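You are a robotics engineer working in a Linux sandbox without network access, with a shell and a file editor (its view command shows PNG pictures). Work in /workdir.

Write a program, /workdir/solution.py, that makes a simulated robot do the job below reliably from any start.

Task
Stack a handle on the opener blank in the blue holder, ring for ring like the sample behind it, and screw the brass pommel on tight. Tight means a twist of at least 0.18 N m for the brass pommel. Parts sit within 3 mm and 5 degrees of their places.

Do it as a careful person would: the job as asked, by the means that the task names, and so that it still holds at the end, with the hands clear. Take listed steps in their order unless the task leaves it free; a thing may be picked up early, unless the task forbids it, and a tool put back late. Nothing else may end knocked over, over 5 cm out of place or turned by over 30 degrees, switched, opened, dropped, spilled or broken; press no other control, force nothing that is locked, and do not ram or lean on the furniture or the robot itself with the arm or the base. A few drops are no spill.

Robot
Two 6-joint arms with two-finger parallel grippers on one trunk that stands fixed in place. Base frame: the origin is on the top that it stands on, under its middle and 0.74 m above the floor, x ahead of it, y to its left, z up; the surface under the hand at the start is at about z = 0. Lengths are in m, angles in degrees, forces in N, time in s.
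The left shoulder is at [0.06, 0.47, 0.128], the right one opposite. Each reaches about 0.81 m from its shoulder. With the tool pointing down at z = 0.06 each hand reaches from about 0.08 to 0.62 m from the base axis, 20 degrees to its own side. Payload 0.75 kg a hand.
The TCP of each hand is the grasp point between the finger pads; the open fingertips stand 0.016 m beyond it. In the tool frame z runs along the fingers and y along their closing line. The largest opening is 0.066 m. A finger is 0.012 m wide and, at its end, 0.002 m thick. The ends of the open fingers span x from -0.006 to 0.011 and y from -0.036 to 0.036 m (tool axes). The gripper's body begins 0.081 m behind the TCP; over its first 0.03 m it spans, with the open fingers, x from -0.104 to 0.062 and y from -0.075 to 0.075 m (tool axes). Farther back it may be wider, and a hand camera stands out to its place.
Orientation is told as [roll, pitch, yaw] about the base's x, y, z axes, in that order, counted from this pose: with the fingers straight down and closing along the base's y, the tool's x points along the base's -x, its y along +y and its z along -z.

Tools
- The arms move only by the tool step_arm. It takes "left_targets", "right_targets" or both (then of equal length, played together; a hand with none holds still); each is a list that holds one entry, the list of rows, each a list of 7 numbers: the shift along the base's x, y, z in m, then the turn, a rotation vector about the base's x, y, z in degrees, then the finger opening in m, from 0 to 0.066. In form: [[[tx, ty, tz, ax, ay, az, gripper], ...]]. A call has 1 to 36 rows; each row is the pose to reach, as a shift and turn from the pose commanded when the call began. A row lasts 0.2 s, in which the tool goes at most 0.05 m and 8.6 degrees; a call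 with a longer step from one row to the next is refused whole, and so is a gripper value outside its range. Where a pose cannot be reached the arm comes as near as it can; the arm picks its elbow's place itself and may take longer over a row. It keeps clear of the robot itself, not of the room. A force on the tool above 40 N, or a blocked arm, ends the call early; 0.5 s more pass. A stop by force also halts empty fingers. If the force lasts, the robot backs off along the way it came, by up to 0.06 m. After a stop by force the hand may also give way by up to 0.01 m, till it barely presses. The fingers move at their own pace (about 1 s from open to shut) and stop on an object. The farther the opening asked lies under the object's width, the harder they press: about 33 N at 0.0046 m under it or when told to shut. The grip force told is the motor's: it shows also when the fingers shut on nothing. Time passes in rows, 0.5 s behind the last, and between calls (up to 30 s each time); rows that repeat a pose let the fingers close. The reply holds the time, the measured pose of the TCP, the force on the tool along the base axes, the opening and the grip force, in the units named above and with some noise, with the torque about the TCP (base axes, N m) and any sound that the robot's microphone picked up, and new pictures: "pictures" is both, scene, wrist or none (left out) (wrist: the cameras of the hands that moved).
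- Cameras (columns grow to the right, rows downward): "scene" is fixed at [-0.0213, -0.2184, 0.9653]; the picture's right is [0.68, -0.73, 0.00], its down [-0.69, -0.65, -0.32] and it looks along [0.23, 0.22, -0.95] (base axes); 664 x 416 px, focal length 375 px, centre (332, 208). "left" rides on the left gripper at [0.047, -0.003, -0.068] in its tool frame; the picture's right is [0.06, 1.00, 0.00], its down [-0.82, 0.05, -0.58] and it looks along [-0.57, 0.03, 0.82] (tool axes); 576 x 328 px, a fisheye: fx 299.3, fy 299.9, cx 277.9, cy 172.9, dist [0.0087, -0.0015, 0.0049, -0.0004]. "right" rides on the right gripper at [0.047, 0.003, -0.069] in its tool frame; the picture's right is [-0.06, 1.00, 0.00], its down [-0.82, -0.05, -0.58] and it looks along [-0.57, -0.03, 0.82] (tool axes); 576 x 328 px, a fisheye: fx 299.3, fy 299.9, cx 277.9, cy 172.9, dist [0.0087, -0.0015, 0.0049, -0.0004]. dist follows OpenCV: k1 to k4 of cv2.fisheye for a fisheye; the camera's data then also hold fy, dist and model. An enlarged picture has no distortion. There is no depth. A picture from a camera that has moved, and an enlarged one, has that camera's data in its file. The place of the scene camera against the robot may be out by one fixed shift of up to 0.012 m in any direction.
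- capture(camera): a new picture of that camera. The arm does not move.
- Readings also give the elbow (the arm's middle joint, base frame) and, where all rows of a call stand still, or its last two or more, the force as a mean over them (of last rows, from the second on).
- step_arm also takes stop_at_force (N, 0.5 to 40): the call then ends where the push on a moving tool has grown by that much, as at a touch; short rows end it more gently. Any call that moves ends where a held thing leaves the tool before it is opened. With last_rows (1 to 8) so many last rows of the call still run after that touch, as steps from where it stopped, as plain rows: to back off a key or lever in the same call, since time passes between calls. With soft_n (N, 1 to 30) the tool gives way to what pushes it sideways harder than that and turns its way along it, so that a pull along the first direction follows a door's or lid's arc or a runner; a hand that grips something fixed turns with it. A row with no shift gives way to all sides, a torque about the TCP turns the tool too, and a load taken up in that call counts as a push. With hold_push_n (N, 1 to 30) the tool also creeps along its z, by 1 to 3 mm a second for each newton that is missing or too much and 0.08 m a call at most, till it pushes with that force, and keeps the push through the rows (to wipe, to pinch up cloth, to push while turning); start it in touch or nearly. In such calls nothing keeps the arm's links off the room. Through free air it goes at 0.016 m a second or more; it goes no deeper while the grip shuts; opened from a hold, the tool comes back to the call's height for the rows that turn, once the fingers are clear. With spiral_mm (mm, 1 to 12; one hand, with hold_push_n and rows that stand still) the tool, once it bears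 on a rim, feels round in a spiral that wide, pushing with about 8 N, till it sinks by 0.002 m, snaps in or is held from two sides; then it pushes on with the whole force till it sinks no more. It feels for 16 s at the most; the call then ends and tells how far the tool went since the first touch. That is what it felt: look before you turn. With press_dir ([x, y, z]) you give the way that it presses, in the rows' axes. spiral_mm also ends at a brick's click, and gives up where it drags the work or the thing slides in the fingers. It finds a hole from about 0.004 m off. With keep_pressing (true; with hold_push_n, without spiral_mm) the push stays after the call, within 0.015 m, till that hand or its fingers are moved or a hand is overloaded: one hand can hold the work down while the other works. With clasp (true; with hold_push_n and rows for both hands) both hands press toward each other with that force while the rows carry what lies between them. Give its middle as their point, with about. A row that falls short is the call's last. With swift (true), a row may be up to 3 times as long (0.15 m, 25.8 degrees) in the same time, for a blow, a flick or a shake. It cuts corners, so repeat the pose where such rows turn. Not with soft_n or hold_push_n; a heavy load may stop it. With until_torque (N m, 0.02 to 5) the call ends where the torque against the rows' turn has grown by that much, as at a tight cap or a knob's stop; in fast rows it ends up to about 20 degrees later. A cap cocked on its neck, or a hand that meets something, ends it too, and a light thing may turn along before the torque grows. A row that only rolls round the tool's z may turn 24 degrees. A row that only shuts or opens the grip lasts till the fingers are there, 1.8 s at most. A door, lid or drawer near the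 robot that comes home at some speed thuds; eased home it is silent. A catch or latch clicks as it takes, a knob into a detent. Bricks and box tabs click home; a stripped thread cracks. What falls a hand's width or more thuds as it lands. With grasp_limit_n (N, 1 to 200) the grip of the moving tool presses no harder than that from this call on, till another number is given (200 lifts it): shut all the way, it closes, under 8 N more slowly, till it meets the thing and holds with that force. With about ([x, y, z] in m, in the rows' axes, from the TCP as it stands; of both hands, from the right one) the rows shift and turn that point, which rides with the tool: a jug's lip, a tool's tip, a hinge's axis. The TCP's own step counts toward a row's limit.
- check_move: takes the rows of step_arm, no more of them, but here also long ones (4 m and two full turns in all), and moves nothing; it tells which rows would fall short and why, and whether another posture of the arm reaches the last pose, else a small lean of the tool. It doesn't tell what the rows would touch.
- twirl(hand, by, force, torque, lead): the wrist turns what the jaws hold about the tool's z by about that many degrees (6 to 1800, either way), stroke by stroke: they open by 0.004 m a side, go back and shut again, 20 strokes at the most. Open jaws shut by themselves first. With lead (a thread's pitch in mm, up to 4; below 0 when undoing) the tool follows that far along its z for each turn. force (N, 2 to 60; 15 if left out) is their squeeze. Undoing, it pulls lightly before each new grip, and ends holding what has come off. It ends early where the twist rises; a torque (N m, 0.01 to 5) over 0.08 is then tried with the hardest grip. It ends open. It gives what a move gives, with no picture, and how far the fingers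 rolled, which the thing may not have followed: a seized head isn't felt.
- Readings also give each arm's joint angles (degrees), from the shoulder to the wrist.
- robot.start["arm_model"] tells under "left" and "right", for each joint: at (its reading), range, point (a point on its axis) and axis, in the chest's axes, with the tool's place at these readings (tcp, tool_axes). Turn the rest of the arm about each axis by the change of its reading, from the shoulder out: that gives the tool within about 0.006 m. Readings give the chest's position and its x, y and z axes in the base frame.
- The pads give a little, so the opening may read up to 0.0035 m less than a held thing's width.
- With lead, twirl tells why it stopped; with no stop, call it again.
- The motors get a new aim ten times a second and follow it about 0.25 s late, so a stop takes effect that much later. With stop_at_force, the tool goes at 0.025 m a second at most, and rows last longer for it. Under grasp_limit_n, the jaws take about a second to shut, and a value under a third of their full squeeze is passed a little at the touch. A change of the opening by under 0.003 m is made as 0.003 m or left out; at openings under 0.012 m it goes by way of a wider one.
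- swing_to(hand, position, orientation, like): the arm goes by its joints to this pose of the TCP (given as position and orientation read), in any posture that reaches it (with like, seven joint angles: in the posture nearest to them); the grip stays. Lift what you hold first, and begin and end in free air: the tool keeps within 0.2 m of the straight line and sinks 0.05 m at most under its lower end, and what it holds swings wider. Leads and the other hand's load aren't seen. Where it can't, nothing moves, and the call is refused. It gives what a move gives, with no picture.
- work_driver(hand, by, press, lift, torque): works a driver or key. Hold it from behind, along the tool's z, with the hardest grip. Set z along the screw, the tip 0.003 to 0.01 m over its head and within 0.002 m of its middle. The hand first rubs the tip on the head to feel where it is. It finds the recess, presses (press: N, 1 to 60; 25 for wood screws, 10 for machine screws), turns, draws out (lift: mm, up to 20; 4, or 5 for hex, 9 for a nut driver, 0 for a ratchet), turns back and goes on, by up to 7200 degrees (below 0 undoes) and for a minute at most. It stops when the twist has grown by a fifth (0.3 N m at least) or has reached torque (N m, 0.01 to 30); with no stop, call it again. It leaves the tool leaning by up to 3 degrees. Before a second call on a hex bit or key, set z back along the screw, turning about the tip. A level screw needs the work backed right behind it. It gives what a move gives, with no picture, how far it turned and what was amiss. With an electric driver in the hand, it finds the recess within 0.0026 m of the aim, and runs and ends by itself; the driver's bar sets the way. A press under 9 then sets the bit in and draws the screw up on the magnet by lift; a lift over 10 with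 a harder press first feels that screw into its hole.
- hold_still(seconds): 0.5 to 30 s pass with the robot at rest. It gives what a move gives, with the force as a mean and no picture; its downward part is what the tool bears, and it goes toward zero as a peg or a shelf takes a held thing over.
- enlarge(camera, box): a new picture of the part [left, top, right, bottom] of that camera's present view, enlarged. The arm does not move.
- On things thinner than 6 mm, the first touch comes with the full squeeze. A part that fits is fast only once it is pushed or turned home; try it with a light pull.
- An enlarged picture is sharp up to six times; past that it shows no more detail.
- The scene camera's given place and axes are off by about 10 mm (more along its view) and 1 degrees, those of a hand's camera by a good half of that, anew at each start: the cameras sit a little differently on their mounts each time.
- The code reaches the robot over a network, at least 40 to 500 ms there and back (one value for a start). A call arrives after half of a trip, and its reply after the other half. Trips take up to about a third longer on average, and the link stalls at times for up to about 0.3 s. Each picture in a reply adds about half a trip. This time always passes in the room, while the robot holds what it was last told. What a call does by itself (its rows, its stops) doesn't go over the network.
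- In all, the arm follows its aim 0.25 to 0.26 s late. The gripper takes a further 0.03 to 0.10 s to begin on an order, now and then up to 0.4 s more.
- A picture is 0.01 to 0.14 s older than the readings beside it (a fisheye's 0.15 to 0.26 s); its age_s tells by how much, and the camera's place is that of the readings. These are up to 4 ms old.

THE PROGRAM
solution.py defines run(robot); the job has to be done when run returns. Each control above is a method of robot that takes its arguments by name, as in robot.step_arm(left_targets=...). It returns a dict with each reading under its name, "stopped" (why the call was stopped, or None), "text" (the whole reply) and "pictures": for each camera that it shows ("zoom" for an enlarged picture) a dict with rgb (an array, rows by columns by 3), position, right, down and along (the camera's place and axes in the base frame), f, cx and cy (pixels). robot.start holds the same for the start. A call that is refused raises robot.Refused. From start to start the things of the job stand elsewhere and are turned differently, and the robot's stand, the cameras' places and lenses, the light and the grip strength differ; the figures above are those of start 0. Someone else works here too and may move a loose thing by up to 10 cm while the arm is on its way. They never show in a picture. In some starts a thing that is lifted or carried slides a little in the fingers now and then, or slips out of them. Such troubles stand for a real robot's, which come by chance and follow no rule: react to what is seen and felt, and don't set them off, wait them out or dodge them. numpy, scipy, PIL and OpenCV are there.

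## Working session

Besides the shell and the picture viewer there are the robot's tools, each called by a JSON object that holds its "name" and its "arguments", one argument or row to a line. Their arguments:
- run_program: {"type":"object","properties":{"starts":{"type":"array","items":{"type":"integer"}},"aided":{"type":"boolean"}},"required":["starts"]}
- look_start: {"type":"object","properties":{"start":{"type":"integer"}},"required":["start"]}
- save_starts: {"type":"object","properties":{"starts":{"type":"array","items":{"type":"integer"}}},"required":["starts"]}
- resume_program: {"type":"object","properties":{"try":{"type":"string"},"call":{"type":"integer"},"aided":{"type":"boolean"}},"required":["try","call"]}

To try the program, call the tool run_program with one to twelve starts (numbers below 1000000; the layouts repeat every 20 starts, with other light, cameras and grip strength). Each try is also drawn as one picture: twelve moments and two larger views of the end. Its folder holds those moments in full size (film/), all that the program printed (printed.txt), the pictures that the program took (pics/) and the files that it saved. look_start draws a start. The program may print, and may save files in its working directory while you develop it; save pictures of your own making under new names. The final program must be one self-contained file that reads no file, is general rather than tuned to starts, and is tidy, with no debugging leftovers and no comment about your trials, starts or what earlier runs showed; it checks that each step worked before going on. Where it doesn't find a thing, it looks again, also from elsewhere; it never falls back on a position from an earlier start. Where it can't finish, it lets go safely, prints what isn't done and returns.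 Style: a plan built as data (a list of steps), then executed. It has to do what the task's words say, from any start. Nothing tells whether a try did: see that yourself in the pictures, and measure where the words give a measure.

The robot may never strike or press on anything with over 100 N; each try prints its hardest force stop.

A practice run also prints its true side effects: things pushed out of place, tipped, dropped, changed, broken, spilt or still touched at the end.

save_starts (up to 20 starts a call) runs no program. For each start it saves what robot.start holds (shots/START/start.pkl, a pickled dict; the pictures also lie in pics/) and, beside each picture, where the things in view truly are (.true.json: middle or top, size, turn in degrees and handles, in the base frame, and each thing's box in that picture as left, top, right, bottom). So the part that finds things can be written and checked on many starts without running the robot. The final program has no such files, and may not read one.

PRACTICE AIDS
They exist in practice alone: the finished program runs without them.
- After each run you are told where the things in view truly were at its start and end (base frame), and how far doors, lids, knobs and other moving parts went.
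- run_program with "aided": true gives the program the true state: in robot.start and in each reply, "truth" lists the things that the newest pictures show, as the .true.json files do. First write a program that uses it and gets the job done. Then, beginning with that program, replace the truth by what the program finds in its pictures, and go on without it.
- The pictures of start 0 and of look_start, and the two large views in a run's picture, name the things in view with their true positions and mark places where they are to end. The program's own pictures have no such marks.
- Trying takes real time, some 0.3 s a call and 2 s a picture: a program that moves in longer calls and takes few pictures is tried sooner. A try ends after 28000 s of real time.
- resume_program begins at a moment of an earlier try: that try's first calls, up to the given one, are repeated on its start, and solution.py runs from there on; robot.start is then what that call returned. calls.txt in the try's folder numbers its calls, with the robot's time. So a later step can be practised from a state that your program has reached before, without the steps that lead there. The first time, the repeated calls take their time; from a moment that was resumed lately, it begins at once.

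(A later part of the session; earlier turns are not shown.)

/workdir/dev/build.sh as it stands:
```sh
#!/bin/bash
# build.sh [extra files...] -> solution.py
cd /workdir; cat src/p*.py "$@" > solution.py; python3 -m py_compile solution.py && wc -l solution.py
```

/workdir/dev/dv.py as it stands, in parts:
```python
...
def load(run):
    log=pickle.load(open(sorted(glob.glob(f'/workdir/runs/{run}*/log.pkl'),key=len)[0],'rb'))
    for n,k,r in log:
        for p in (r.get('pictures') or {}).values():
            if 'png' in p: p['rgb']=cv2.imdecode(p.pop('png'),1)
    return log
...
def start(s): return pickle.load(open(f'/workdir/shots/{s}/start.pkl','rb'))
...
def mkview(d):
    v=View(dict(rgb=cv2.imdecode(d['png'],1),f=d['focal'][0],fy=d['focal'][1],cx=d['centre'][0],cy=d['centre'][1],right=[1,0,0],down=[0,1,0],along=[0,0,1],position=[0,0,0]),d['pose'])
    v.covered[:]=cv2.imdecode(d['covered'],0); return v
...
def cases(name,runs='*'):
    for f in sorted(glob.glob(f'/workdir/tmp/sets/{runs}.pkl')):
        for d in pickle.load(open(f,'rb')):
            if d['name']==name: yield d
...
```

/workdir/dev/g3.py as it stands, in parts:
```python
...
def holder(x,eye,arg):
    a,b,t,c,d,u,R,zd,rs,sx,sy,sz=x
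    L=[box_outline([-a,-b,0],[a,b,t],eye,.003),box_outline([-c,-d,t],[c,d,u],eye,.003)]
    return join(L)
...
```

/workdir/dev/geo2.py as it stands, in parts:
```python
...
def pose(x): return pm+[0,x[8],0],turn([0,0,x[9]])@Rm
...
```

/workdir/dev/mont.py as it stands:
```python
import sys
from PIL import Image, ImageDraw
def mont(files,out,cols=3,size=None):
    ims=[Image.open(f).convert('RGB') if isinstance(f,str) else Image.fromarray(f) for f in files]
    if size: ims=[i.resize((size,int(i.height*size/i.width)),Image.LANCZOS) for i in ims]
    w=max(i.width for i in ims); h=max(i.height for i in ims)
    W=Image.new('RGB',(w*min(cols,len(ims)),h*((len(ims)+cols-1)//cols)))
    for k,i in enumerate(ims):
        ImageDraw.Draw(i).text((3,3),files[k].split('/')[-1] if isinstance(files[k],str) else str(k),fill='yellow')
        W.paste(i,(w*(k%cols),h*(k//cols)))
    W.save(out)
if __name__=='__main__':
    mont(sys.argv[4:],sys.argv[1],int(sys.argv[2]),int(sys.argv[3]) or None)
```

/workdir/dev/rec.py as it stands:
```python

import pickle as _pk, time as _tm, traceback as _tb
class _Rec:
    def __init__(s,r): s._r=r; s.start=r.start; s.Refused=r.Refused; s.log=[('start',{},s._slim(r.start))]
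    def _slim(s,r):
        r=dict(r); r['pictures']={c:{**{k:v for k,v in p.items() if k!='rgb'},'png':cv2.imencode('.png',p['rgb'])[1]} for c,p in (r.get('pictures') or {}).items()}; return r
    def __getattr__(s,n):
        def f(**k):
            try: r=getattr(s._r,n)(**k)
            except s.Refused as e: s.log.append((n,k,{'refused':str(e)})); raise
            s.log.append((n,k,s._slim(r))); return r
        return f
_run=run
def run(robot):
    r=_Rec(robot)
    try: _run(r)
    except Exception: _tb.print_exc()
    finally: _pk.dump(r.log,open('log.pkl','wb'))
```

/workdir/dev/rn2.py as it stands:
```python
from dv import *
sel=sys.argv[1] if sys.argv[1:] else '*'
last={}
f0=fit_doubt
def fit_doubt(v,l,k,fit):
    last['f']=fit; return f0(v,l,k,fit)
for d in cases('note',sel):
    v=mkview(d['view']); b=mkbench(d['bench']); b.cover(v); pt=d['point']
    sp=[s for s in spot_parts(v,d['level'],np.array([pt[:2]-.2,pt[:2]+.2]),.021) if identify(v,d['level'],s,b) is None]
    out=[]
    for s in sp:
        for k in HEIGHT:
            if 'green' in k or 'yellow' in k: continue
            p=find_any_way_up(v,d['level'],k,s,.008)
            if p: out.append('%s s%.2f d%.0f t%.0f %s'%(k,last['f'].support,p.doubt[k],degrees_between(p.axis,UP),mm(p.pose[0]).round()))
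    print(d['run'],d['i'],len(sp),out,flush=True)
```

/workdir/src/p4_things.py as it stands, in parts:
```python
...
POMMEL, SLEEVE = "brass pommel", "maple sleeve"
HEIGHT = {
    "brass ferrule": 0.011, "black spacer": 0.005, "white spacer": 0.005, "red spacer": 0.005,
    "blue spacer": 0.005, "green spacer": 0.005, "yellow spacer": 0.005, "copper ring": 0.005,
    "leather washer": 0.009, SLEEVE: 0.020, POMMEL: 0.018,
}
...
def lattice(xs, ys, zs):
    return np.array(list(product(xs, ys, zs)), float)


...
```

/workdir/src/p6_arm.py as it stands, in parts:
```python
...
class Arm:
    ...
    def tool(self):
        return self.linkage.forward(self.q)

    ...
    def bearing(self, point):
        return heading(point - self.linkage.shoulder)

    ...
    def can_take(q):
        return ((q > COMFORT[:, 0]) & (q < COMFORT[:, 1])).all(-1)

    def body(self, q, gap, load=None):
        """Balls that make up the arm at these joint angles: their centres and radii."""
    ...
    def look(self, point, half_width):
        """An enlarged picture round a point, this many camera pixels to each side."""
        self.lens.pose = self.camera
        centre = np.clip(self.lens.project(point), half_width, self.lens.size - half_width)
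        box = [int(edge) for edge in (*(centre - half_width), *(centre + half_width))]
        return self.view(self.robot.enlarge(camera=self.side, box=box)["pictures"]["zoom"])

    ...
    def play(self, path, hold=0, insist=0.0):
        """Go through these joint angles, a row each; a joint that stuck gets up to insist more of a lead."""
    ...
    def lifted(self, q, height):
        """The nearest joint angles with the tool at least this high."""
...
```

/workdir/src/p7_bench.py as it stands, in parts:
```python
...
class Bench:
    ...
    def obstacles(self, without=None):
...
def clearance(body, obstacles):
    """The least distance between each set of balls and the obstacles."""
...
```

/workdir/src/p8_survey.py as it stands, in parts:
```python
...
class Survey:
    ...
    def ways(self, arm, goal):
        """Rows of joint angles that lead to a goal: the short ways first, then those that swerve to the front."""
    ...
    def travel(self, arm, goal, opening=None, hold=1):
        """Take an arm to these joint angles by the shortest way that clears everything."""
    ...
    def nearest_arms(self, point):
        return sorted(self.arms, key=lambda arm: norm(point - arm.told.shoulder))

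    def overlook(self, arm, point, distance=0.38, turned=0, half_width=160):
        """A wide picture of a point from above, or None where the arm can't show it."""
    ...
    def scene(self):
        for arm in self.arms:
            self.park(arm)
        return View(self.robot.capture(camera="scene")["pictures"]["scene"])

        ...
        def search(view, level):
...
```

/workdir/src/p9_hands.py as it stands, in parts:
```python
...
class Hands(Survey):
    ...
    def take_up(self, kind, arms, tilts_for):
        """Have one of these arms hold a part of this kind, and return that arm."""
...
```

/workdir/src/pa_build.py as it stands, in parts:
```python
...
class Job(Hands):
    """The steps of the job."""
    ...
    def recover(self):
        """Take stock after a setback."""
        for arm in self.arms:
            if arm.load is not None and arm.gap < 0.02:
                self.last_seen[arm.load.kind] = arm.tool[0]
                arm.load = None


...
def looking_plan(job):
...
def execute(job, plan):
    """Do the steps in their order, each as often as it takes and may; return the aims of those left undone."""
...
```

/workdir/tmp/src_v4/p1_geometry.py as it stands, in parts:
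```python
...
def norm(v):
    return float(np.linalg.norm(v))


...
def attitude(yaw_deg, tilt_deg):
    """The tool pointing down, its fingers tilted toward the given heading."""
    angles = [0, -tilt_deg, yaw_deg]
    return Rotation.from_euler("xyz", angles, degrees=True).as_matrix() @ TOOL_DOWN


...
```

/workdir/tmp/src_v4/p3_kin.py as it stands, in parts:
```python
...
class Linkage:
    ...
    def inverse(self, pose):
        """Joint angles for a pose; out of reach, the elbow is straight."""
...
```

```bash
cd /workdir/dev; sed -i 's/^for d in cases/import dv; dv.fit_doubt=fit_doubt\nfor d in cases/' rn2.py; timeout 550 python3 rn2.py '026_start[23]4'
```

```text
026_start24 6 10 ['maple sleeve s0.80 d1 t76 [312. 369.  20.]', 'maple sleeve s0.63 d11 t59 [323. 330.  49.]', 'maple sleeve s0.77 d3 t83 [368. 283.  27.]', 'brass ferrule s0.75 d18 t60 [324. 222.  20.]', 'maple sleeve s0.62 d15 t0 [330. 207.  10.]', 'brass ferrule s0.75 d18 t70 [190. 295.  37.]', 'white spacer s0.69 d5 t72 [186. 291.  31.]', 'copper ring s0.83 d-0 t0 [212. 283.  21.]', 'leather washer s0.78 d17 t70 [186. 289.  24.]', 'maple sleeve s0.76 d4 t71 [190. 289.  16.]', 'maple sleeve s0.66 d10 t61 [310. 245.  26.]', 'black spacer s0.76 d18 t70 [242. 201.  33.]', 'white spacer s0.76 d2 t70 [242. 201.  33.]', 'red spacer s0.76 d18 t70 [242. 201.  33.]', 'blue spacer s0.76 d18 t70 [242. 201.  33.]', 'copper ring s0.76 d18 t70 [242. 201.  33.]', 'leather washer s0.70 d20 t70 [234. 209.  19.]', 'maple sleeve s0.76 d6 t71 [246. 208.  31.]', 'black spacer s0.77 d7 t78 [250. 344.  10.]', 'white spacer s0.77 d18 t78 [250. 344.  10.]', 'red spacer s0.77 d18 t78 [250. 344.  10.]', 'blue spacer s0.77 d18 t78 [250. 344.  10.]', 'copper ring s0.77 d18 t78 [250. 344.  10.]', 'maple sleeve s0.76 d2 t75 [259.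 332.   4.]', 'black spacer s0.71 d9 t78 [221. 327.  17.]', 'maple sleeve s0.71 d5 t75 [236. 321.  13.]', 'brass ferrule s0.70 d20 t76 [275. 353.  24.]', 'black spacer s0.74 d4 t78 [272. 359.  17.]', 'red spacer s0.74 d19 t78 [272. 359.  17.]', 'blue spacer s0.74 d19 t78 [272. 359.  17.]', 'copper ring s0.74 d19 t78 [272. 359.  17.]', 'maple sleeve s0.74 d7 t76 [286. 351.   9.]']
026_start24 10 10 ['maple sleeve s0.84 d4 t0 [449. 134.  13.]', 'maple sleeve s0.78 d3 t54 [332. 323.  27.]', 'black spacer s0.65 d5 t51 [365. 285.  38.]', 'maple sleeve s0.80 d2 t54 [344. 272.  48.]', 'black spacer s0.73 d19 t68 [319. 214.  12.]', 'white spacer s0.73 d6 t68 [319. 214.  12.]', 'red spacer s0.73 d19 t68 [319. 214.  12.]', 'blue spacer s0.73 d19 t68 [319. 214.  12.]', 'copper ring s0.73 d19 t68 [319. 214.  12.]', 'maple sleeve s0.62 d16 t0 [332. 218.   2.]', 'brass ferrule s0.71 d19 t85 [188. 282.  23.]', 'maple sleeve s0.71 d4 t85 [192. 284.  21.]', 'brass ferrule s0.74 d18 t58 [363. 221.  24.]', 'black spacer s0.80 d17 t57 [368. 215.  26.]', 'red spacer s0.80 d17 t57 [368. 215.  26.]', 'blue spacer s0.80 d17 t57 [368. 215.  26.]', 'copper ring s0.80 d17 t57 [368. 215.  26.]', 'maple sleeve s0.63 d6 t60 [352. 225.  23.]', 'maple sleeve s0.61 d10 t62 [302. 240.  40.]', 'white spacer s0.61 d6 t85 [236. 200.  13.]', 'maple sleeve s0.68 d7 t86 [242. 205.  18.]', 'white spacer s0.58 d8 t87 [234. 323.  22.]', 'maple sleeve s0.70 d5 t89 [241. 319.  12.]']
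026_start24 13 4 ['maple sleeve s0.77 d5 t76 [ 178. -140.   18.]', 'brass ferrule s0.73 d19 t76 [ 222. -274.   27.]', 'black spacer s0.80 d14 t77 [ 219. -278.   10.]', 'white spacer s0.72 d4 t74 [ 243. -279.   23.]', 'red spacer s0.80 d17 t77 [ 219. -278.   10.]', 'blue spacer s0.80 d17 t77 [ 219. -278.   10.]', 'copper ring s0.80 d17 t77 [ 219. -278.   10.]', 'maple sleeve s0.77 d2 t76 [ 230. -274.   17.]', 'copper ring s0.62 d19 t0 [ 330. -157.   31.]', 'maple sleeve s0.68 d4 t63 [ 330. -155.   23.]', 'copper ring s0.64 d15 t0 [ 288. -176.   -1.]', 'maple sleeve s0.55 d17 t0 [ 280. -179.   26.]']
026_start24 17 6 ['maple sleeve s0.67 d7 t85 [ 244. -278.   10.]', 'brass ferrule s0.81 d1 t30 [ 362. -217.   20.]', 'copper ring s0.72 d8 t29 [ 347. -161.   12.]', 'maple sleeve s0.60 d7 t58 [ 355. -164.   11.]', 'maple sleeve s0.62 d15 t0 [ 294. -177.   -4.]', 'brass ferrule s0.72 d20 t85 [ 374. -240.   27.]', 'black spacer s0.80 d0 t58 [ 390. -222.   20.]', 'red spacer s0.80 d17 t58 [ 390. -222.   20.]', 'blue spacer s0.80 d17 t58 [ 390. -222.   20.]', 'copper ring s0.80 d17 t58 [ 390. -222.   20.]', 'leather washer s0.70 d20 t59 [ 389. -224.   27.]', 'maple sleeve s0.73 d5 t85 [ 371. -237.   29.]', 'black spacer s0.72 d19 t51 [ 230. -124.   31.]', 'white spacer s0.72 d9 t51 [ 230. -124.   31.]', 'red spacer s0.72 d19 t51 [ 230. -124.   31.]', 'blue spacer s0.72 d19 t51 [ 230. -124.   31.]', 'copper ring s0.72 d19 t51 [ 230. -124.   31.]', 'maple sleeve s0.68 d5 t53 [ 237. -128.   19.]']
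026_start24 143 2 ['white spacer s0.57 d8 t62 [285. 173.  22.]', 'maple sleeve s0.72 d13 t87 [297. 178.  32.]']
026_start24 262 2 ['white spacer s0.55 d9 t88 [282. 165.  30.]', 'maple sleeve s0.76 d10 t87 [287. 168.  22.]', 'brass ferrule s0.72 d19 t53 [ 201. -121.   27.]', 'black spacer s0.76 d18 t52 [ 201. -103.   17.]', 'red spacer s0.77 d18 t46 [ 196. -114.   10.]', 'blue spacer s0.77 d18 t46 [ 196. -114.   10.]', 'copper ring s0.77 d16 t46 [ 196. -114.   10.]', 'leather washer s0.83 d16 t48 [ 193. -123.   -1.]', 'maple sleeve s0.78 d13 t52 [ 202. -111.   25.]']
026_start24 264 5 ['black spacer s0.80 d1 t82 [291. 149.  20.]', 'white spacer s0.69 d4 t90 [292. 153.  15.]', 'red spacer s0.80 d17 t82 [290. 149.  20.]', 'blue spacer s0.80 d17 t82 [290. 149.  20.]', 'copper ring s0.80 d17 t82 [290. 149.  20.]', 'leather washer s0.74 d19 t67 [271. 164.  21.]', 'maple sleeve s0.84 d6 t67 [274. 159.  37.]', 'brass ferrule s0.82 d16 t85 [ 189. -131.   19.]', 'black spacer s0.89 d14 t59 [ 194. -122.    1.]', 'red spacer s0.89 d15 t59 [ 194. -122.    1.]', 'blue spacer s0.89 d15 t59 [ 194. -122.    1.]', 'copper ring s0.89 d15 t59 [ 194. -122.    1.]', 'leather washer s0.79 d17 t58 [ 192. -112.   13.]', 'maple sleeve s0.75 d11 t57 [ 193. -115.   34.]', 'copper ring s0.62 d18 t0 [300. 190.   4.]', 'maple sleeve s0.56 d19 t0 [290. 187.  21.]', 'brass ferrule s0.82 d16 t70 [334. -77.  25.]', 'black spacer s0.78 d1 t66 [338. -69.  32.]', 'white spacer s0.88 d16 t59 [330. -72.   4.]', 'red spacer s0.88 d16 t59 [330. -72.   4.]', 'blue spacer s0.88 d16 t59 [330. -72.   4.]', 'copper ring s0.88 d16 t59 [330. -72.   4.]', 'leather washer s0.81 d16 t58 [326. -68.  10.]', 'maple sleeve s0.77 d2 t70 [333. -80.  19.]', 'black spacer s0.93 d13 t68 [231. 232.   3.]', 'white spacer s0.93 d-2 t68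 [231. 232.   3.]', 'red spacer s0.93 d14 t68 [231. 232.   3.]', 'blue spacer s0.93 d14 t68 [231. 232.   3.]', 'copper ring s0.93 d14 t68 [231. 232.   3.]', 'leather washer s0.70 d20 t67 [223. 234.  21.]', 'maple sleeve s0.68 d5 t67 [224. 233.  36.]']
026_start24 266 8 ['maple sleeve s0.57 d17 t0 [343. 303.  25.]', 'copper ring s0.65 d16 t0 [314. 268.  -1.]', 'white spacer s0.67 d5 t63 [295. 165.  22.]', 'leather washer s0.70 d20 t83 [272. 168.  16.]', 'maple sleeve s0.83 d6 t84 [273. 174.  36.]', 'maple sleeve s0.74 d14 t70 [301. 178.   4.]', 'copper ring s0.62 d20 t0 [395. 255.   6.]', 'maple sleeve s0.57 d18 t0 [387. 245.  24.]', 'brass ferrule s0.70 d20 t59 [403. 255.  21.]', 'black spacer s0.70 d4 t57 [418. 251.  19.]', 'maple sleeve s0.76 d2 t65 [394. 246.  25.]', 'brass ferrule s0.73 d19 t65 [380. 230.  23.]', 'black spacer s0.74 d19 t65 [382. 228.  24.]', 'white spacer s0.74 d3 t65 [382. 228.  24.]', 'red spacer s0.74 d19 t65 [382. 228.  24.]', 'blue spacer s0.74 d19 t65 [382. 228.  24.]', 'copper ring s0.74 d19 t65 [382. 228.  24.]', 'maple sleeve s0.72 d4 t66 [378. 231.  18.]']
026_start24 268 5 ['black spacer s0.78 d2 t73 [416. 258.  34.]', 'red spacer s0.78 d18 t73 [416. 258.  34.]', 'blue spacer s0.78 d18 t73 [416. 258.  34.]', 'copper ring s0.78 d18 t73 [416. 258.  34.]', 'maple sleeve s0.78 d3 t74 [410. 256.  15.]', 'copper ring s0.56 d15 t0 [351. 230.  -4.]', 'maple sleeve s0.58 d18 t0 [346. 228.  -8.]', 'brass ferrule s0.73 d19 t78 [283. 170.  25.]', 'white spacer s0.67 d5 t78 [280. 168.  22.]', 'maple sleeve s0.77 d10 t78 [286. 172.  21.]', 'copper ring s0.61 d15 t0 [392. 261.   8.]', 'maple sleeve s0.67 d14 t46 [394. 254.  11.]', 'black spacer s0.58 d13 t81 [384. 222.  24.]', 'white spacer s0.55 d20 t78 [384. 221.  21.]', 'maple sleeve s0.70 d5 t85 [391.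 240.  21.]']
026_start24 271 9 ['copper ring s0.69 d19 t32 [ 273. -126.   17.]', 'maple sleeve s0.60 d16 t0 [ 271. -126.   16.]', 'copper ring s0.72 d18 t52 [ 296. -175.    7.]', 'maple sleeve s0.70 d13 t29 [ 300. -179.   -4.]', 'copper ring s0.62 d19 t0 [ 354. -156.    4.]', 'maple sleeve s0.56 d18 t0 [ 350. -158.    3.]', 'brass ferrule s0.73 d19 t80 [ 234. -274.   24.]', 'black spacer s0.71 d19 t81 [ 228. -275.   17.]', 'red spacer s0.71 d20 t81 [ 228. -275.   17.]', 'blue spacer s0.71 d20 t81 [ 228. -275.   17.]', 'copper ring s0.71 d20 t81 [ 228. -275.   17.]', 'maple sleeve s0.77 d2 t79 [ 238. -273.   26.]', 'brass ferrule s0.76 d18 t80 [ 189. -142.   21.]', 'maple sleeve s0.70 d4 t71 [ 205. -137.   32.]', 'brass ferrule s0.79 d17 t55 [336. -92.  23.]', 'black spacer s0.68 d7 t58 [345. -83.  20.]', 'leather washer s0.78 d17 t54 [346. -86.  24.]', 'maple sleeve s0.76 d3 t55 [ 332. -102.   26.]', 'copper ring s0.72 d13 t49 [ 240. -198.   13.]', 'maple sleeve s0.67 d14 t50 [ 242. -204.   16.]', 'copper ring s0.69 d15 t37 [ 222. -140.    7.]', 'maple sleeve s0.64 d15 t74 [ 218. -137.   27.]', 'copper ring s0.69 d12 t54 [ 321. -234.   -4.]']
026_start24 288 4 ['brass ferrule s0.74 d18 t76 [274. 138.  27.]', 'white spacer s0.94 d-1 t40 [257. 143.  21.]', 'red spacer s0.94 d13 t40 [257. 143.  21.]', 'blue spacer s0.94 d13 t40 [257. 143.  21.]', 'copper ring s0.94 d13 t39 [263. 140.  19.]', 'leather washer s0.75 d18 t76 [273. 135.  29.]', 'maple sleeve s0.76 d3 t77 [271. 140.  28.]', 'copper ring s0.65 d17 t35 [ 216. -144.   14.]', 'maple sleeve s0.55 d18 t0 [ 218. -142.   -0.]', 'brass ferrule s0.73 d19 t35 [291. 167.  15.]', 'black spacer s0.78 d1 t78 [292. 143.  18.]', 'white spacer s0.78 d18 t78 [292. 143.  18.]', 'red spacer s0.78 d18 t78 [292. 143.  18.]', 'blue spacer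 s0.78 d18 t78 [292. 143.  18.]', 'leather washer s0.80 d17 t75 [293. 151.  19.]', 'maple sleeve s0.67 d5 t42 [273. 144.  32.]']
026_start34 6 3 ['brass ferrule s0.73 d19 t89 [210. 354.  34.]', 'maple sleeve s0.78 d2 t79 [204. 348.  11.]', 'black spacer s0.78 d17 t82 [ 83. 273.   9.]', 'white spacer s0.77 d2 t63 [ 84. 258.  26.]', 'red spacer s0.77 d18 t63 [ 84. 258.  26.]', 'blue spacer s0.77 d18 t63 [ 84. 258.  26.]', 'copper ring s0.77 d18 t63 [ 84. 258.  26.]', 'maple sleeve s0.76 d7 t80 [ 89. 263.  15.]', 'copper ring s0.58 d15 t85 [273. 280.  18.]', 'leather washer s0.70 d20 t89 [277. 282.  19.]', 'maple sleeve s0.67 d6 t88 [263. 277.  44.]']
026_start34 10 4 ['maple sleeve s0.74 d3 t87 [178. 340.   3.]', 'brass pommel s0.60 d16 t89 [170. 336.  21.]', 'black spacer s0.75 d10 t63 [249. 257.  23.]', 'white spacer s0.75 d18 t63 [249. 257.  23.]', 'red spacer s0.75 d18 t63 [249. 257.  23.]', 'blue spacer s0.75 d18 t63 [249. 257.  23.]', 'copper ring s0.75 d18 t63 [249. 257.  23.]', 'maple sleeve s0.66 d5 t65 [240. 251.  16.]', 'maple sleeve s0.64 d8 t80 [118. 173.  33.]', 'black spacer s0.66 d7 t62 [216. 304.  20.]', 'maple sleeve s0.61 d7 t65 [202. 300.  19.]']
026_start34 13 3 ['brass ferrule s0.78 d18 t76 [ 140. -114.   36.]', 'black spacer s0.80 d6 t0 [ 170. -115.   22.]', 'maple sleeve s0.72 d5 t76 [ 150. -103.    5.]', 'black spacer s0.67 d17 t77 [ 174. -249.   11.]', 'white spacer s0.64 d10 t77 [ 194. -252.   22.]', 'maple sleeve s0.78 d2 t75 [ 183. -244.   23.]', 'white spacer s0.64 d16 t68 [ 202. -188.   26.]', 'maple sleeve s0.65 d5 t71 [ 187. -200.   51.]']
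026_start34 17 2 ['maple sleeve s0.67 d8 t82 [ 188. -252.   11.]', 'brass ferrule s0.70 d20 t67 [ 331. -213.   22.]', 'white spacer s0.55 d12 t68 [ 332. -213.   28.]', 'maple sleeve s0.71 d4 t68 [ 331. -211.   10.]']
026_start34 142 3 ['brass ferrule s0.76 d18 t55 [ 146. -106.   16.]', 'black spacer s0.85 d3 t49 [160. -77.  20.]', 'red spacer s0.85 d16 t49 [160. -77.  20.]', 'blue spacer s0.85 d16 t49 [160. -77.  20.]', 'copper ring s0.85 d16 t49 [160. -77.  20.]', 'leather washer s0.79 d17 t48 [144. -99.  -1.]', 'maple sleeve s0.72 d7 t56 [ 150. -101.   16.]', 'white spacer s0.56 d8 t67 [152. 133.  28.]', 'maple sleeve s0.75 d9 t87 [166. 139.  36.]', 'brass ferrule s0.70 d20 t87 [298. -53.  30.]', 'black spacer s0.87 d2 t47 [284. -38.  27.]', 'red spacer s0.87 d15 t47 [284. -38.  27.]', 'blue spacer s0.87 d15 t47 [284. -38.  27.]', 'copper ring s0.87 d15 t47 [284. -38.  27.]', 'maple sleeve s0.76 d3 t87 [294. -55.  29.]']
026_start34 161 1 ['copper ring s0.65 d10 t25 [ 300. -142.    9.]']
026_start34 227 3 ['brass ferrule s0.72 d19 t47 [269. 229.  20.]', 'black spacer s0.80 d1 t84 [282. 233.   0.]', 'red spacer s0.80 d18 t84 [282. 233.   0.]', 'blue spacer s0.80 d18 t84 [282. 233.   0.]', 'copper ring s0.80 d18 t84 [282. 233.   0.]', 'leather washer s0.74 d19 t82 [272. 240.  16.]', 'maple sleeve s0.74 d4 t82 [263. 244.  25.]', 'black spacer s0.80 d3 t80 [193. 344.  -8.]', 'white spacer s0.58 d9 t79 [187. 355.  33.]', 'red spacer s0.80 d17 t75 [167. 347.  -0.]', 'blue spacer s0.80 d17 t75 [167. 347.  -0.]', 'copper ring s0.80 d17 t80 [193. 344.  -8.]', 'maple sleeve s0.66 d8 t72 [173. 344.  24.]', 'black spacer s0.79 d17 t51 [145. 143.  19.]', 'white spacer s0.79 d1 t51 [145. 143.  19.]', 'red spacer s0.79 d17 t51 [145. 143.  19.]', 'blue spacer s0.79 d17 t51 [145. 143.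  19.]', 'copper ring s0.79 d17 t51 [145. 143.  19.]']
026_start34 229 5 ['brass ferrule s0.74 d19 t67 [279. 245.  23.]', 'black spacer s0.64 d8 t67 [273. 247.  25.]', 'leather washer s0.69 d20 t55 [273. 221.  26.]', 'maple sleeve s0.68 d5 t70 [263. 238.  22.]', 'black spacer s0.79 d1 t80 [164. 357.  27.]', 'white spacer s0.69 d9 t68 [187. 347.  27.]', 'red spacer s0.79 d18 t80 [164. 357.  27.]', 'blue spacer s0.79 d18 t80 [164. 357.  27.]', 'copper ring s0.79 d18 t80 [164. 357.  27.]', 'leather washer s0.72 d19 t79 [170. 360.  14.]', 'maple sleeve s0.74 d3 t78 [171. 346.  30.]', 'brass ferrule s0.70 d20 t78 [ 65. 267.  22.]', 'black spacer s0.64 d12 t80 [ 58. 269.  14.]', 'leather washer s0.74 d18 t79 [ 56. 271.  14.]', 'maple sleeve s0.70 d8 t78 [ 64. 262.  28.]', 'brass ferrule s0.75 d18 t55 [162. 135.  29.]', 'leather washer s0.76 d18 t55 [162. 136.  28.]', 'maple sleeve s0.72 d8 t86 [146. 152.  29.]']
```

```bash
cd /workdir/dev; python3 - <<'EOF'
from dv import *
L=load('009_start7')
for i,(n,k,r) in enumerate(L):
    if r.get('stopped') and 'left the tool' in r['stopped']:
        for j in range(i-3,min(i+2,len(L))):
            n,k,r=L[j]; print(j,n,{a:(len(b[0]) if 'targets' in a else b) for a,b in k.items()},r.get('t'),r.get('left_position'),r.get('right_position'),r.get('left_finger_gap'),r.get('right_finger_gap'),r.get('stopped'))
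        print(L[i][2]['text'][:900])
EOF
tail -c 2500 ../runs/009_start7/printed.txt; ls ../runs/009_start7; cat hyb.py
```

```text
71 step_arm {'left_targets': 1} 125.9 [0.1565, -0.0884, 0.037] [0.2788, -0.4707, 0.3168] 0.0403 0.0659 None
72 step_arm {'left_targets': 1} 127.3 [0.1552, -0.089, 0.0366] [0.2788, -0.4707, 0.3168] 0.0245 0.0659 None
73 step_arm {'left_targets': 4} 128.9 [0.1558, -0.0892, 0.0631] [0.2788, -0.4707, 0.3168] 0.0245 0.0659 None
74 step_arm {'left_targets': 12} 131.0 [0.1611, -0.0386, 0.1463] [0.2788, -0.4707, 0.3169] 0.0 0.0659 stopped in row 4 (left hand): the held thing left the tool; the commanded pose is now the measured one
t: 131.0
left_position: [0.1611, -0.0386, 0.1463]
left_orientation: [4.2, -20.4, -81.9]
left_contact_force: [0.8, -1.9, 0.6]
left_wrist_torque: [0.2, 0.04, -0.01]
left_finger_gap: 0.0
left_gripper_force: 15.9
left_joint angles: [80.2, 19.1, 0.0, 82.3, -4.3, 58.2, 0.5]
left_elbow: [0.0859, 0.318, 0.3921]
right_position: [0.2788, -0.4707, 0.3169]
right_orientation: [1.7, 0.1, -0.7]
right_contact_force: [1.2, 0.4, 0.2]
right_wrist_torque: [0.02, 0.0, 0.0]
right_finger_gap: 0.0659
right_gripper_force: 0.0
right_joint angles: [-1.7, -23.8, 0.0, 96.4, 1.8, 107.7, -0.6]
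right_elbow: [-0.0069, -0.4681, 0.427]
left joints allow a turn about the tool's z of: [170.0, -170.0]
chest position: [0.0001, -0.0, 0.1278]
chest axes: [[1.0, 0.0, 0.0], [0.0, 1.0, 0.0], [0.0, 0.0, 1.0]]
stopped in row 4 (left hand): the held thing left the tool; the commanded pose is now the measured one
brass ferrule left 0.002172852628504245 [20, 26, 32, 38, 45]
black spacer left 0.0015173922945308504 [20, 26, 32, 38, 45]
leather washer left 0.0007262980854034141 [20, 26, 32, 38, 45]
copper ring left 2.120718369234909 [20, 26, 32, 38, 45]
Traceback (most recent call last):
  File "solution.py", line 1483, in run
    try: _run(r)
         ~~~~^^^
  File "solution.py", line 1467, in run
    J.pick(g,tl,RING_TILTS); J.thread(g.arm)
                             ~~~~~~~~^^^^^^^
  File "solution.py", line 1434, in thread
    axes = self.line_up(arm)
  File "solution.py", line 1420, in line_up
    self.travel(arm, arm.linkage.inverse(hover), hold=2)
    ~~~~~~~~~~~^^^^^^^^^^^^^^^^^^^^^^^^^^^^^^^^^^^^^^^^^
  File "solution.py", line 1032, in travel
    arm.play(best[1], hold, free=hold > 0)
    ~~~~~~~~^^^^^^^^^^^^^^^^^^^^^^^^^^^^^^
  File "solution.py", line 698, in play
    self.take(self.robot.step_arm(**{f"{self.side}_targets": [targets]}))
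    ~~~~~~~~~^^^^^^^^^^^^^^^^^^^^^^^^^^^^^^^^^^^^^^^^^^^^^^^^^^^^^^^^^^^^
  File "solution.py", line 708, in take
    raise Setback(reply["stopped"])
<run_path>.Setback: stopped in row 4 (left hand): the held thing left the tool; the commanded pose is now the measured one
calls.txt
film
film.png
log.pkl
pics
printed.txt
solution.py

import pickle as _pk, traceback as _tb, glob as _gl
class _Rec:
    def __init__(s,r):
        s._r=r; s.Refused=r.Refused; s.i=0
        s.old=_pk.load(open(_gl.glob(f'/workdir/runs/{RESUME[0]}/log.pkl')[0],'rb'))[:RESUME[1]+1]; s.log=list(s.old); s.start=s._fat(s.old[0][2])
    def _fat(s,r):
        r=dict(r); r['pictures']={c:{**p,'rgb':cv2.imdecode(p['png'],1)} for c,p in (r.get('pictures') or {}).items()}; return r
    def _slim(s,r):
        r=dict(r); r['pictures']={c:{**{k:v for k,v in p.items() if k!='rgb'},'png':cv2.imencode('.png',p['rgb'])[1]} for c,p in (r.get('pictures') or {}).items()}; return r
    def __getattr__(s,n):
        def f(**k):
            s.i+=1
            if s.i<len(s.old):
                if s.old[s.i][0]!=n: raise SystemError(f'replay diverged at {s.i}: {n}')
                if 'refused' in s.old[s.i][2]: raise s.Refused(s.old[s.i][2]['refused'])
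                return s._fat(s.old[s.i][2])
            try: r=getattr(s._r,n)(**k)
            except s.Refused as e: s.log.append((n,k,{'refused':str(e)})); raise
            s.log.append((n,k,s._slim(r))); return r
        return f
_run=run
def run(robot):
    r=_Rec(robot)
    try: _run(r)
    except Exception: _tb.print_exc()
    finally: _pk.dump(r.log,open('log.pkl','wb'))
```

```bash
cd /workdir/dev; cat > droptest.py <<'EOF'

def run(robot):
    import pickle
    job = Job(robot); rng=np.random.default_rng(int(abs(robot.start['left_position'][0])*1e4))
    print(execute(job, looking_plan(job)[:4]))
    bench=job.bench
    for kind in [SLEEVE,"brass ferrule","leather washer","black spacer","leather washer","copper ring","white spacer","red spacer",POMMEL,"blue spacer","leather washer"]:
        try:
            if all(p.kind!=kind for p in bench.parts): job.search(kind,True)
            job.last_seen.clear()
            arm=job.take_up(kind,job.arms,lambda a:(20,26,32))
            if arm is None: print('no',kind); continue
            p=arm.tool[0]; goal=p+(bench.tip-p)*rng.uniform(.15,.65); goal[2]=rng.uniform(.1,.24)
            q=arm.linkage.inverse((goal,arm.tool[1]))
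            if not arm.can_take(q): q=arm.linkage.inverse((goal,attitude(arm.bearing(goal),20)))
            job.travel(arm,arm.lifted(arm.q,.12),hold=0)
            way=next(job.ways(arm,q)); arm.load=None
            n=len(way); arm.play(way[:max(1,n-3)]); arm.opening=.04; arm.play(way[max(1,n-3)-1:],1)
            print('dropped',kind,arm.tool[0].round(3))
        except Setback as e: print(kind,e); job.recover()
    def slim(v): return dict(png=cv2.imencode('.png',v.image.astype(np.uint8))[1],focal=v.focal,centre=v.centre,pose=v.pose,covered=cv2.imencode('.png',v.covered)[1])
    D=[]; b=dict(boards=list(bench.boards),holder=bench.holder,sample=bench.sample,stacked=[],parts=[(p.kind,p.pose,dict(p.doubt)) for p in bench.parts])
    job.scene(); T=robot.log[-1][2].get('truth')
    pts=[(bench.holder[0],.3,-30),(bench.holder[0],.4,40)]+[(p,.38,0) for p in lattice((0.05, 0.25, 0.45), (-0.36, -0.12, 0.12, 0.36), [0])]
    for point,dist,turned in pts:
        for arm in job.nearest_arms(point):
            try: v=job.overlook(arm,point,dist,turned)
            except Setback as e: print(e); continue
            if v is not None: D.append(dict(name='wide',view=slim(v),point=point,level=arm.level,bench=b,truth=T,i=len(robot.log),run='')); break
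    for t in T or []:
        kind=next((k for k in HEIGHT if k in t['name']),None); c=np.array(t['centre'])
        if kind and c[2]>-.1 and all(norm((p.pose[0]-c)[:2])>.02 for p in bench.parts):
            for arm in job.nearest_arms(c):
                ax=attitude(arm.bearing(c),20); q=arm.linkage.inverse((c-ax@[.004,0,.05],ax))
                if arm.can_take(q) and clearance(arm.body(q,.042),bench.obstacles())[0]>.008:
                    try: job.travel(arm,q,.042)
                    except Setback as e: print(e); continue
                    D.append(dict(name='close',view=slim(arm.look(c,105)),kind=kind,truth=t,level=arm.level,bench=b,i=len(robot.log),run='')); break
    pickle.dump(D,open('set.pkl','wb'))
EOF
./build.sh dev/droptest.py dev/rec.py
```

```text
2082 solution.py
```

{"name": "run_program", "arguments": {
  "starts": [2,5],
  "aided": true
}}

```text
start 2: the program ran to its end; ended at 405 s after 183 calls; force stops 0; side effects: none; picture: runs/027_start2/film.png
truly, at the start (base frame, m): brass ferrule middle [0.105, 0.188, 0.023], turned -88.0 degrees; black spacer middle [0.104, -0.165, 0.02], turned -89.0 degrees; red spacer middle [0.049, 0.127, 0.02], turned -88.0 degrees; white spacer middle [0.164, -0.28, 0.02], turned -89.0 degrees; leather washer middle [0.161, 0.248, 0.022], turned -88.0 degrees; leather washer middle [0.106, -0.281, 0.022], turned -89.0 degrees; copper ring middle [0.045, 0.243, 0.02], turned -88.0 degrees; maple sleeve middle [0.077, -0.035, 0.01], turned -89.0 degrees; copper ring middle [0.162, -0.164, 0.02], turned -89.0 degrees; leather washer middle [0.165, 0.132, 0.022], turned -88.0 degrees; leather washer middle [0.22, -0.163, 0.022], turned -89.0 degrees; white spacer middle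 [0.105, -0.223, 0.02], turned -89.0 degrees; blue spacer middle [0.103, 0.245, 0.02], turned -88.0 degrees; black spacer middle [0.163, 0.19, 0.02], turned -88.0 degrees; brass pommel middle [0.167, -0.251, 0.018], turned 70.0 degrees; yellow spacer middle [0.222, -0.279, 0.02], turned -89.0 degrees
truly, at the end (base frame, m): brass ferrule middle [0.139, 0.127, 0.015], turned -87.0 degrees; black spacer middle [0.103, -0.165, 0.02], turned -89.0 degrees; red spacer middle [0.048, 0.127, 0.022], turned -79.0 degrees; white spacer middle [0.163, -0.281, 0.02], turned -89.0 degrees; leather washer middle [0.17, 0.222, 0.014], turned -85.0 degrees; leather washer middle [0.111, -0.241, 0.021], turned -96.0 degrees; copper ring middle [0.078, 0.188, 0.012], turned -85.0 degrees; maple sleeve middle [0.022, -0.057, 0.013], turned -35.0 degrees; copper ring middle [0.161, -0.165, 0.02], turned -89.0 degrees; leather washer middle [0.166, 0.132, 0.022], turned -87.0 degrees; leather washer middle [0.185, -0.096, 0.005], turned -56.0 degrees; white spacer middle [0.104, -0.223, 0.02], turned -90.0 degrees; blue spacer middle [0.116, 0.227, 0.012], turned -101.0 degrees; black spacer middle [0.216, 0.122, 0.003], turned -109.0 degrees; brass pommel middle [0.169, -0.242, 0.018], turned 78.0 degrees; right ring board middle [0.162, -0.223, 0.011], turned -89.0 degrees
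[]
dropped maple sleeve [ 0.131 -0.026  0.131]
dropped brass ferrule [0.157 0.065 0.181]
dropped leather washer [0.165 0.167 0.208]
dropped black spacer [0.176 0.075 0.222]
dropped leather washer [ 0.133 -0.195  0.199]
dropped copper ring [0.104 0.136 0.181]
white spacer the white spacer isn't where it was
dropped red spacer [0.077 0.093 0.143]
dropped brass pommel [ 0.175 -0.189  0.237]
dropped blue spacer [0.124 0.176 0.154]
dropped leather washer [ 0.211 -0.116  0.108]

start 5: the program ran to its end; ended at 322 s after 179 calls; force stops 0; side effects: none; picture: runs/027_start5/film.png
truly, at the start (base frame, m): brass ferrule middle [0.3, 0.21, 0.023], turned -95.0 degrees; black spacer middle [0.194, -0.187, 0.02], turned -59.0 degrees; red spacer middle [0.237, 0.157, 0.02], turned -95.0 degrees; white spacer middle [0.303, -0.257, 0.02], turned -59.0 degrees; leather washer middle [0.363, 0.263, 0.022], turned -95.0 degrees; leather washer middle [0.253, -0.287, 0.022], turned -59.0 degrees; copper ring middle [0.247, 0.272, 0.02], turned -95.0 degrees; maple sleeve middle [0.32, -0.017, 0.01], turned -174.0 degrees; copper ring middle [0.244, -0.158, 0.02], turned -59.0 degrees; leather washer middle [0.353, 0.147, 0.022], turned -95.0 degrees; leather washer middle [0.294, -0.128, 0.022], turned -59.0 degrees; white spacer middle [0.224, -0.237, 0.02], turned -59.0 degrees; blue spacer middle [0.305, 0.268, 0.02], turned -95.0 degrees; black spacer middle [0.358, 0.205, 0.02], turned -95.0 degrees; brass pommel middle [0.276, -0.185, 0.018], turned 122.0 degrees; green spacer middle [0.242, 0.215, 0.02], turned -95.0 degrees
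truly, at the end (base frame, m): brass ferrule middle [0.253, 0.19, 0.022], turned -65.0 degrees; black spacer middle [0.194, -0.187, 0.02], turned -59.0 degrees; red spacer middle [0.313, 0.156, 0.016], turned -88.0 degrees; white spacer middle [0.303, -0.258, 0.02], turned -59.0 degrees; leather washer middle [0.327, 0.196, 0.022], turned -79.0 degrees; leather washer middle [0.257, -0.268, 0.017], turned -60.0 degrees; copper ring middle [0.246, 0.273, 0.02], turned -95.0 degrees; maple sleeve middle [0.317, -0.022, 0.01], turned -167.0 degrees; copper ring middle [0.234, -0.101, 0.003], turned 136.0 degrees; leather washer middle [0.329, 0.114, 0.01], turned -77.0 degrees; leather washer middle [0.294, -0.128, 0.022], turned -59.0 degrees; white spacer middle [0.168, -0.136, 0.003], turned -157.0 degrees; blue spacer middle [0.298, 0.21, 0.02], turned -88.0 degrees; black spacer middle [0.343, 0.203, 0.017], turned -98.0 degrees; brass pommel middle [0.277, -0.162, 0.018], turned 129.0 degrees; right ring board middle [0.273, -0.208, 0.011], turned -59.0 degrees
[]
dropped maple sleeve [ 0.278 -0.009  0.236]
dropped brass ferrule [0.267 0.121 0.111]
dropped leather washer [0.3   0.149 0.114]
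black spacer the black spacer isn't where it was
dropped leather washer [ 0.243 -0.211  0.102]
dropped copper ring [ 0.237 -0.077  0.156]
dropped white spacer [ 0.229 -0.116  0.233]
dropped red spacer [0.231 0.111 0.207]
dropped brass pommel [ 0.26  -0.136  0.209]
dropped blue spacer [0.274 0.181 0.234]
dropped leather washer [0.304 0.092 0.179]
```

```bash
cd /workdir/dev; for s in 2 5; do cp ../runs/027_start$s/set.pkl ../tmp/sets/027_start$s.pkl; done; python3 - <<'EOF'
from dv import *
ims=[]
for s in (2,5):
    W=list(cases('wide',f'027_start{s}')); C=list(cases('close',f'027_start{s}'))
    print(len(W),len(C)); print([ (d['kind'],d['truth']['centre'],d['truth'].get('size')) for d in C])
    ims+=[mkview(d['view']).image.astype(np.uint8) for d in C]
mont(ims,'/workdir/tmp/m.png',5,380)
EOF
```

```text
14 9
[('red spacer', [0.048, 0.127, 0.022], [0.026, 0.026, 0.005]), ('leather washer', [0.17, 0.222, 0.014], [0.026, 0.026, 0.009]), ('leather washer', [0.111, -0.241, 0.021], [0.026, 0.026, 0.009]), ('copper ring', [0.078, 0.188, 0.012], [0.026, 0.026, 0.005]), ('leather washer', [0.185, -0.096, 0.005], [0.026, 0.026, 0.009]), ('white spacer', [0.104, -0.223, 0.02], [0.026, 0.026, 0.005]), ('blue spacer', [0.116, 0.227, 0.012], [0.026, 0.026, 0.005]), ('black spacer', [0.216, 0.122, 0.003], [0.026, 0.026, 0.005]), ('brass pommel', [0.169, -0.242, 0.018], [0.026, 0.026, 0.018])]
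14 8
[('brass ferrule', [0.253, 0.19, 0.022], [0.026, 0.026, 0.011]), ('red spacer', [0.313, 0.156, 0.016], [0.026, 0.026, 0.005]), ('leather washer', [0.327, 0.196, 0.022], [0.026, 0.026, 0.009]), ('leather washer', [0.257, -0.268, 0.017], [0.026, 0.026, 0.009]), ('leather washer', [0.329, 0.114, 0.01], [0.026, 0.026, 0.009]), ('blue spacer', [0.298, 0.21, 0.02], [0.026, 0.026, 0.005]), ('black spacer', [0.343, 0.203, 0.017], [0.026, 0.026, 0.005]), ('brass pommel', [0.277, -0.162, 0.018], [0.026, 0.026, 0.018])]
```

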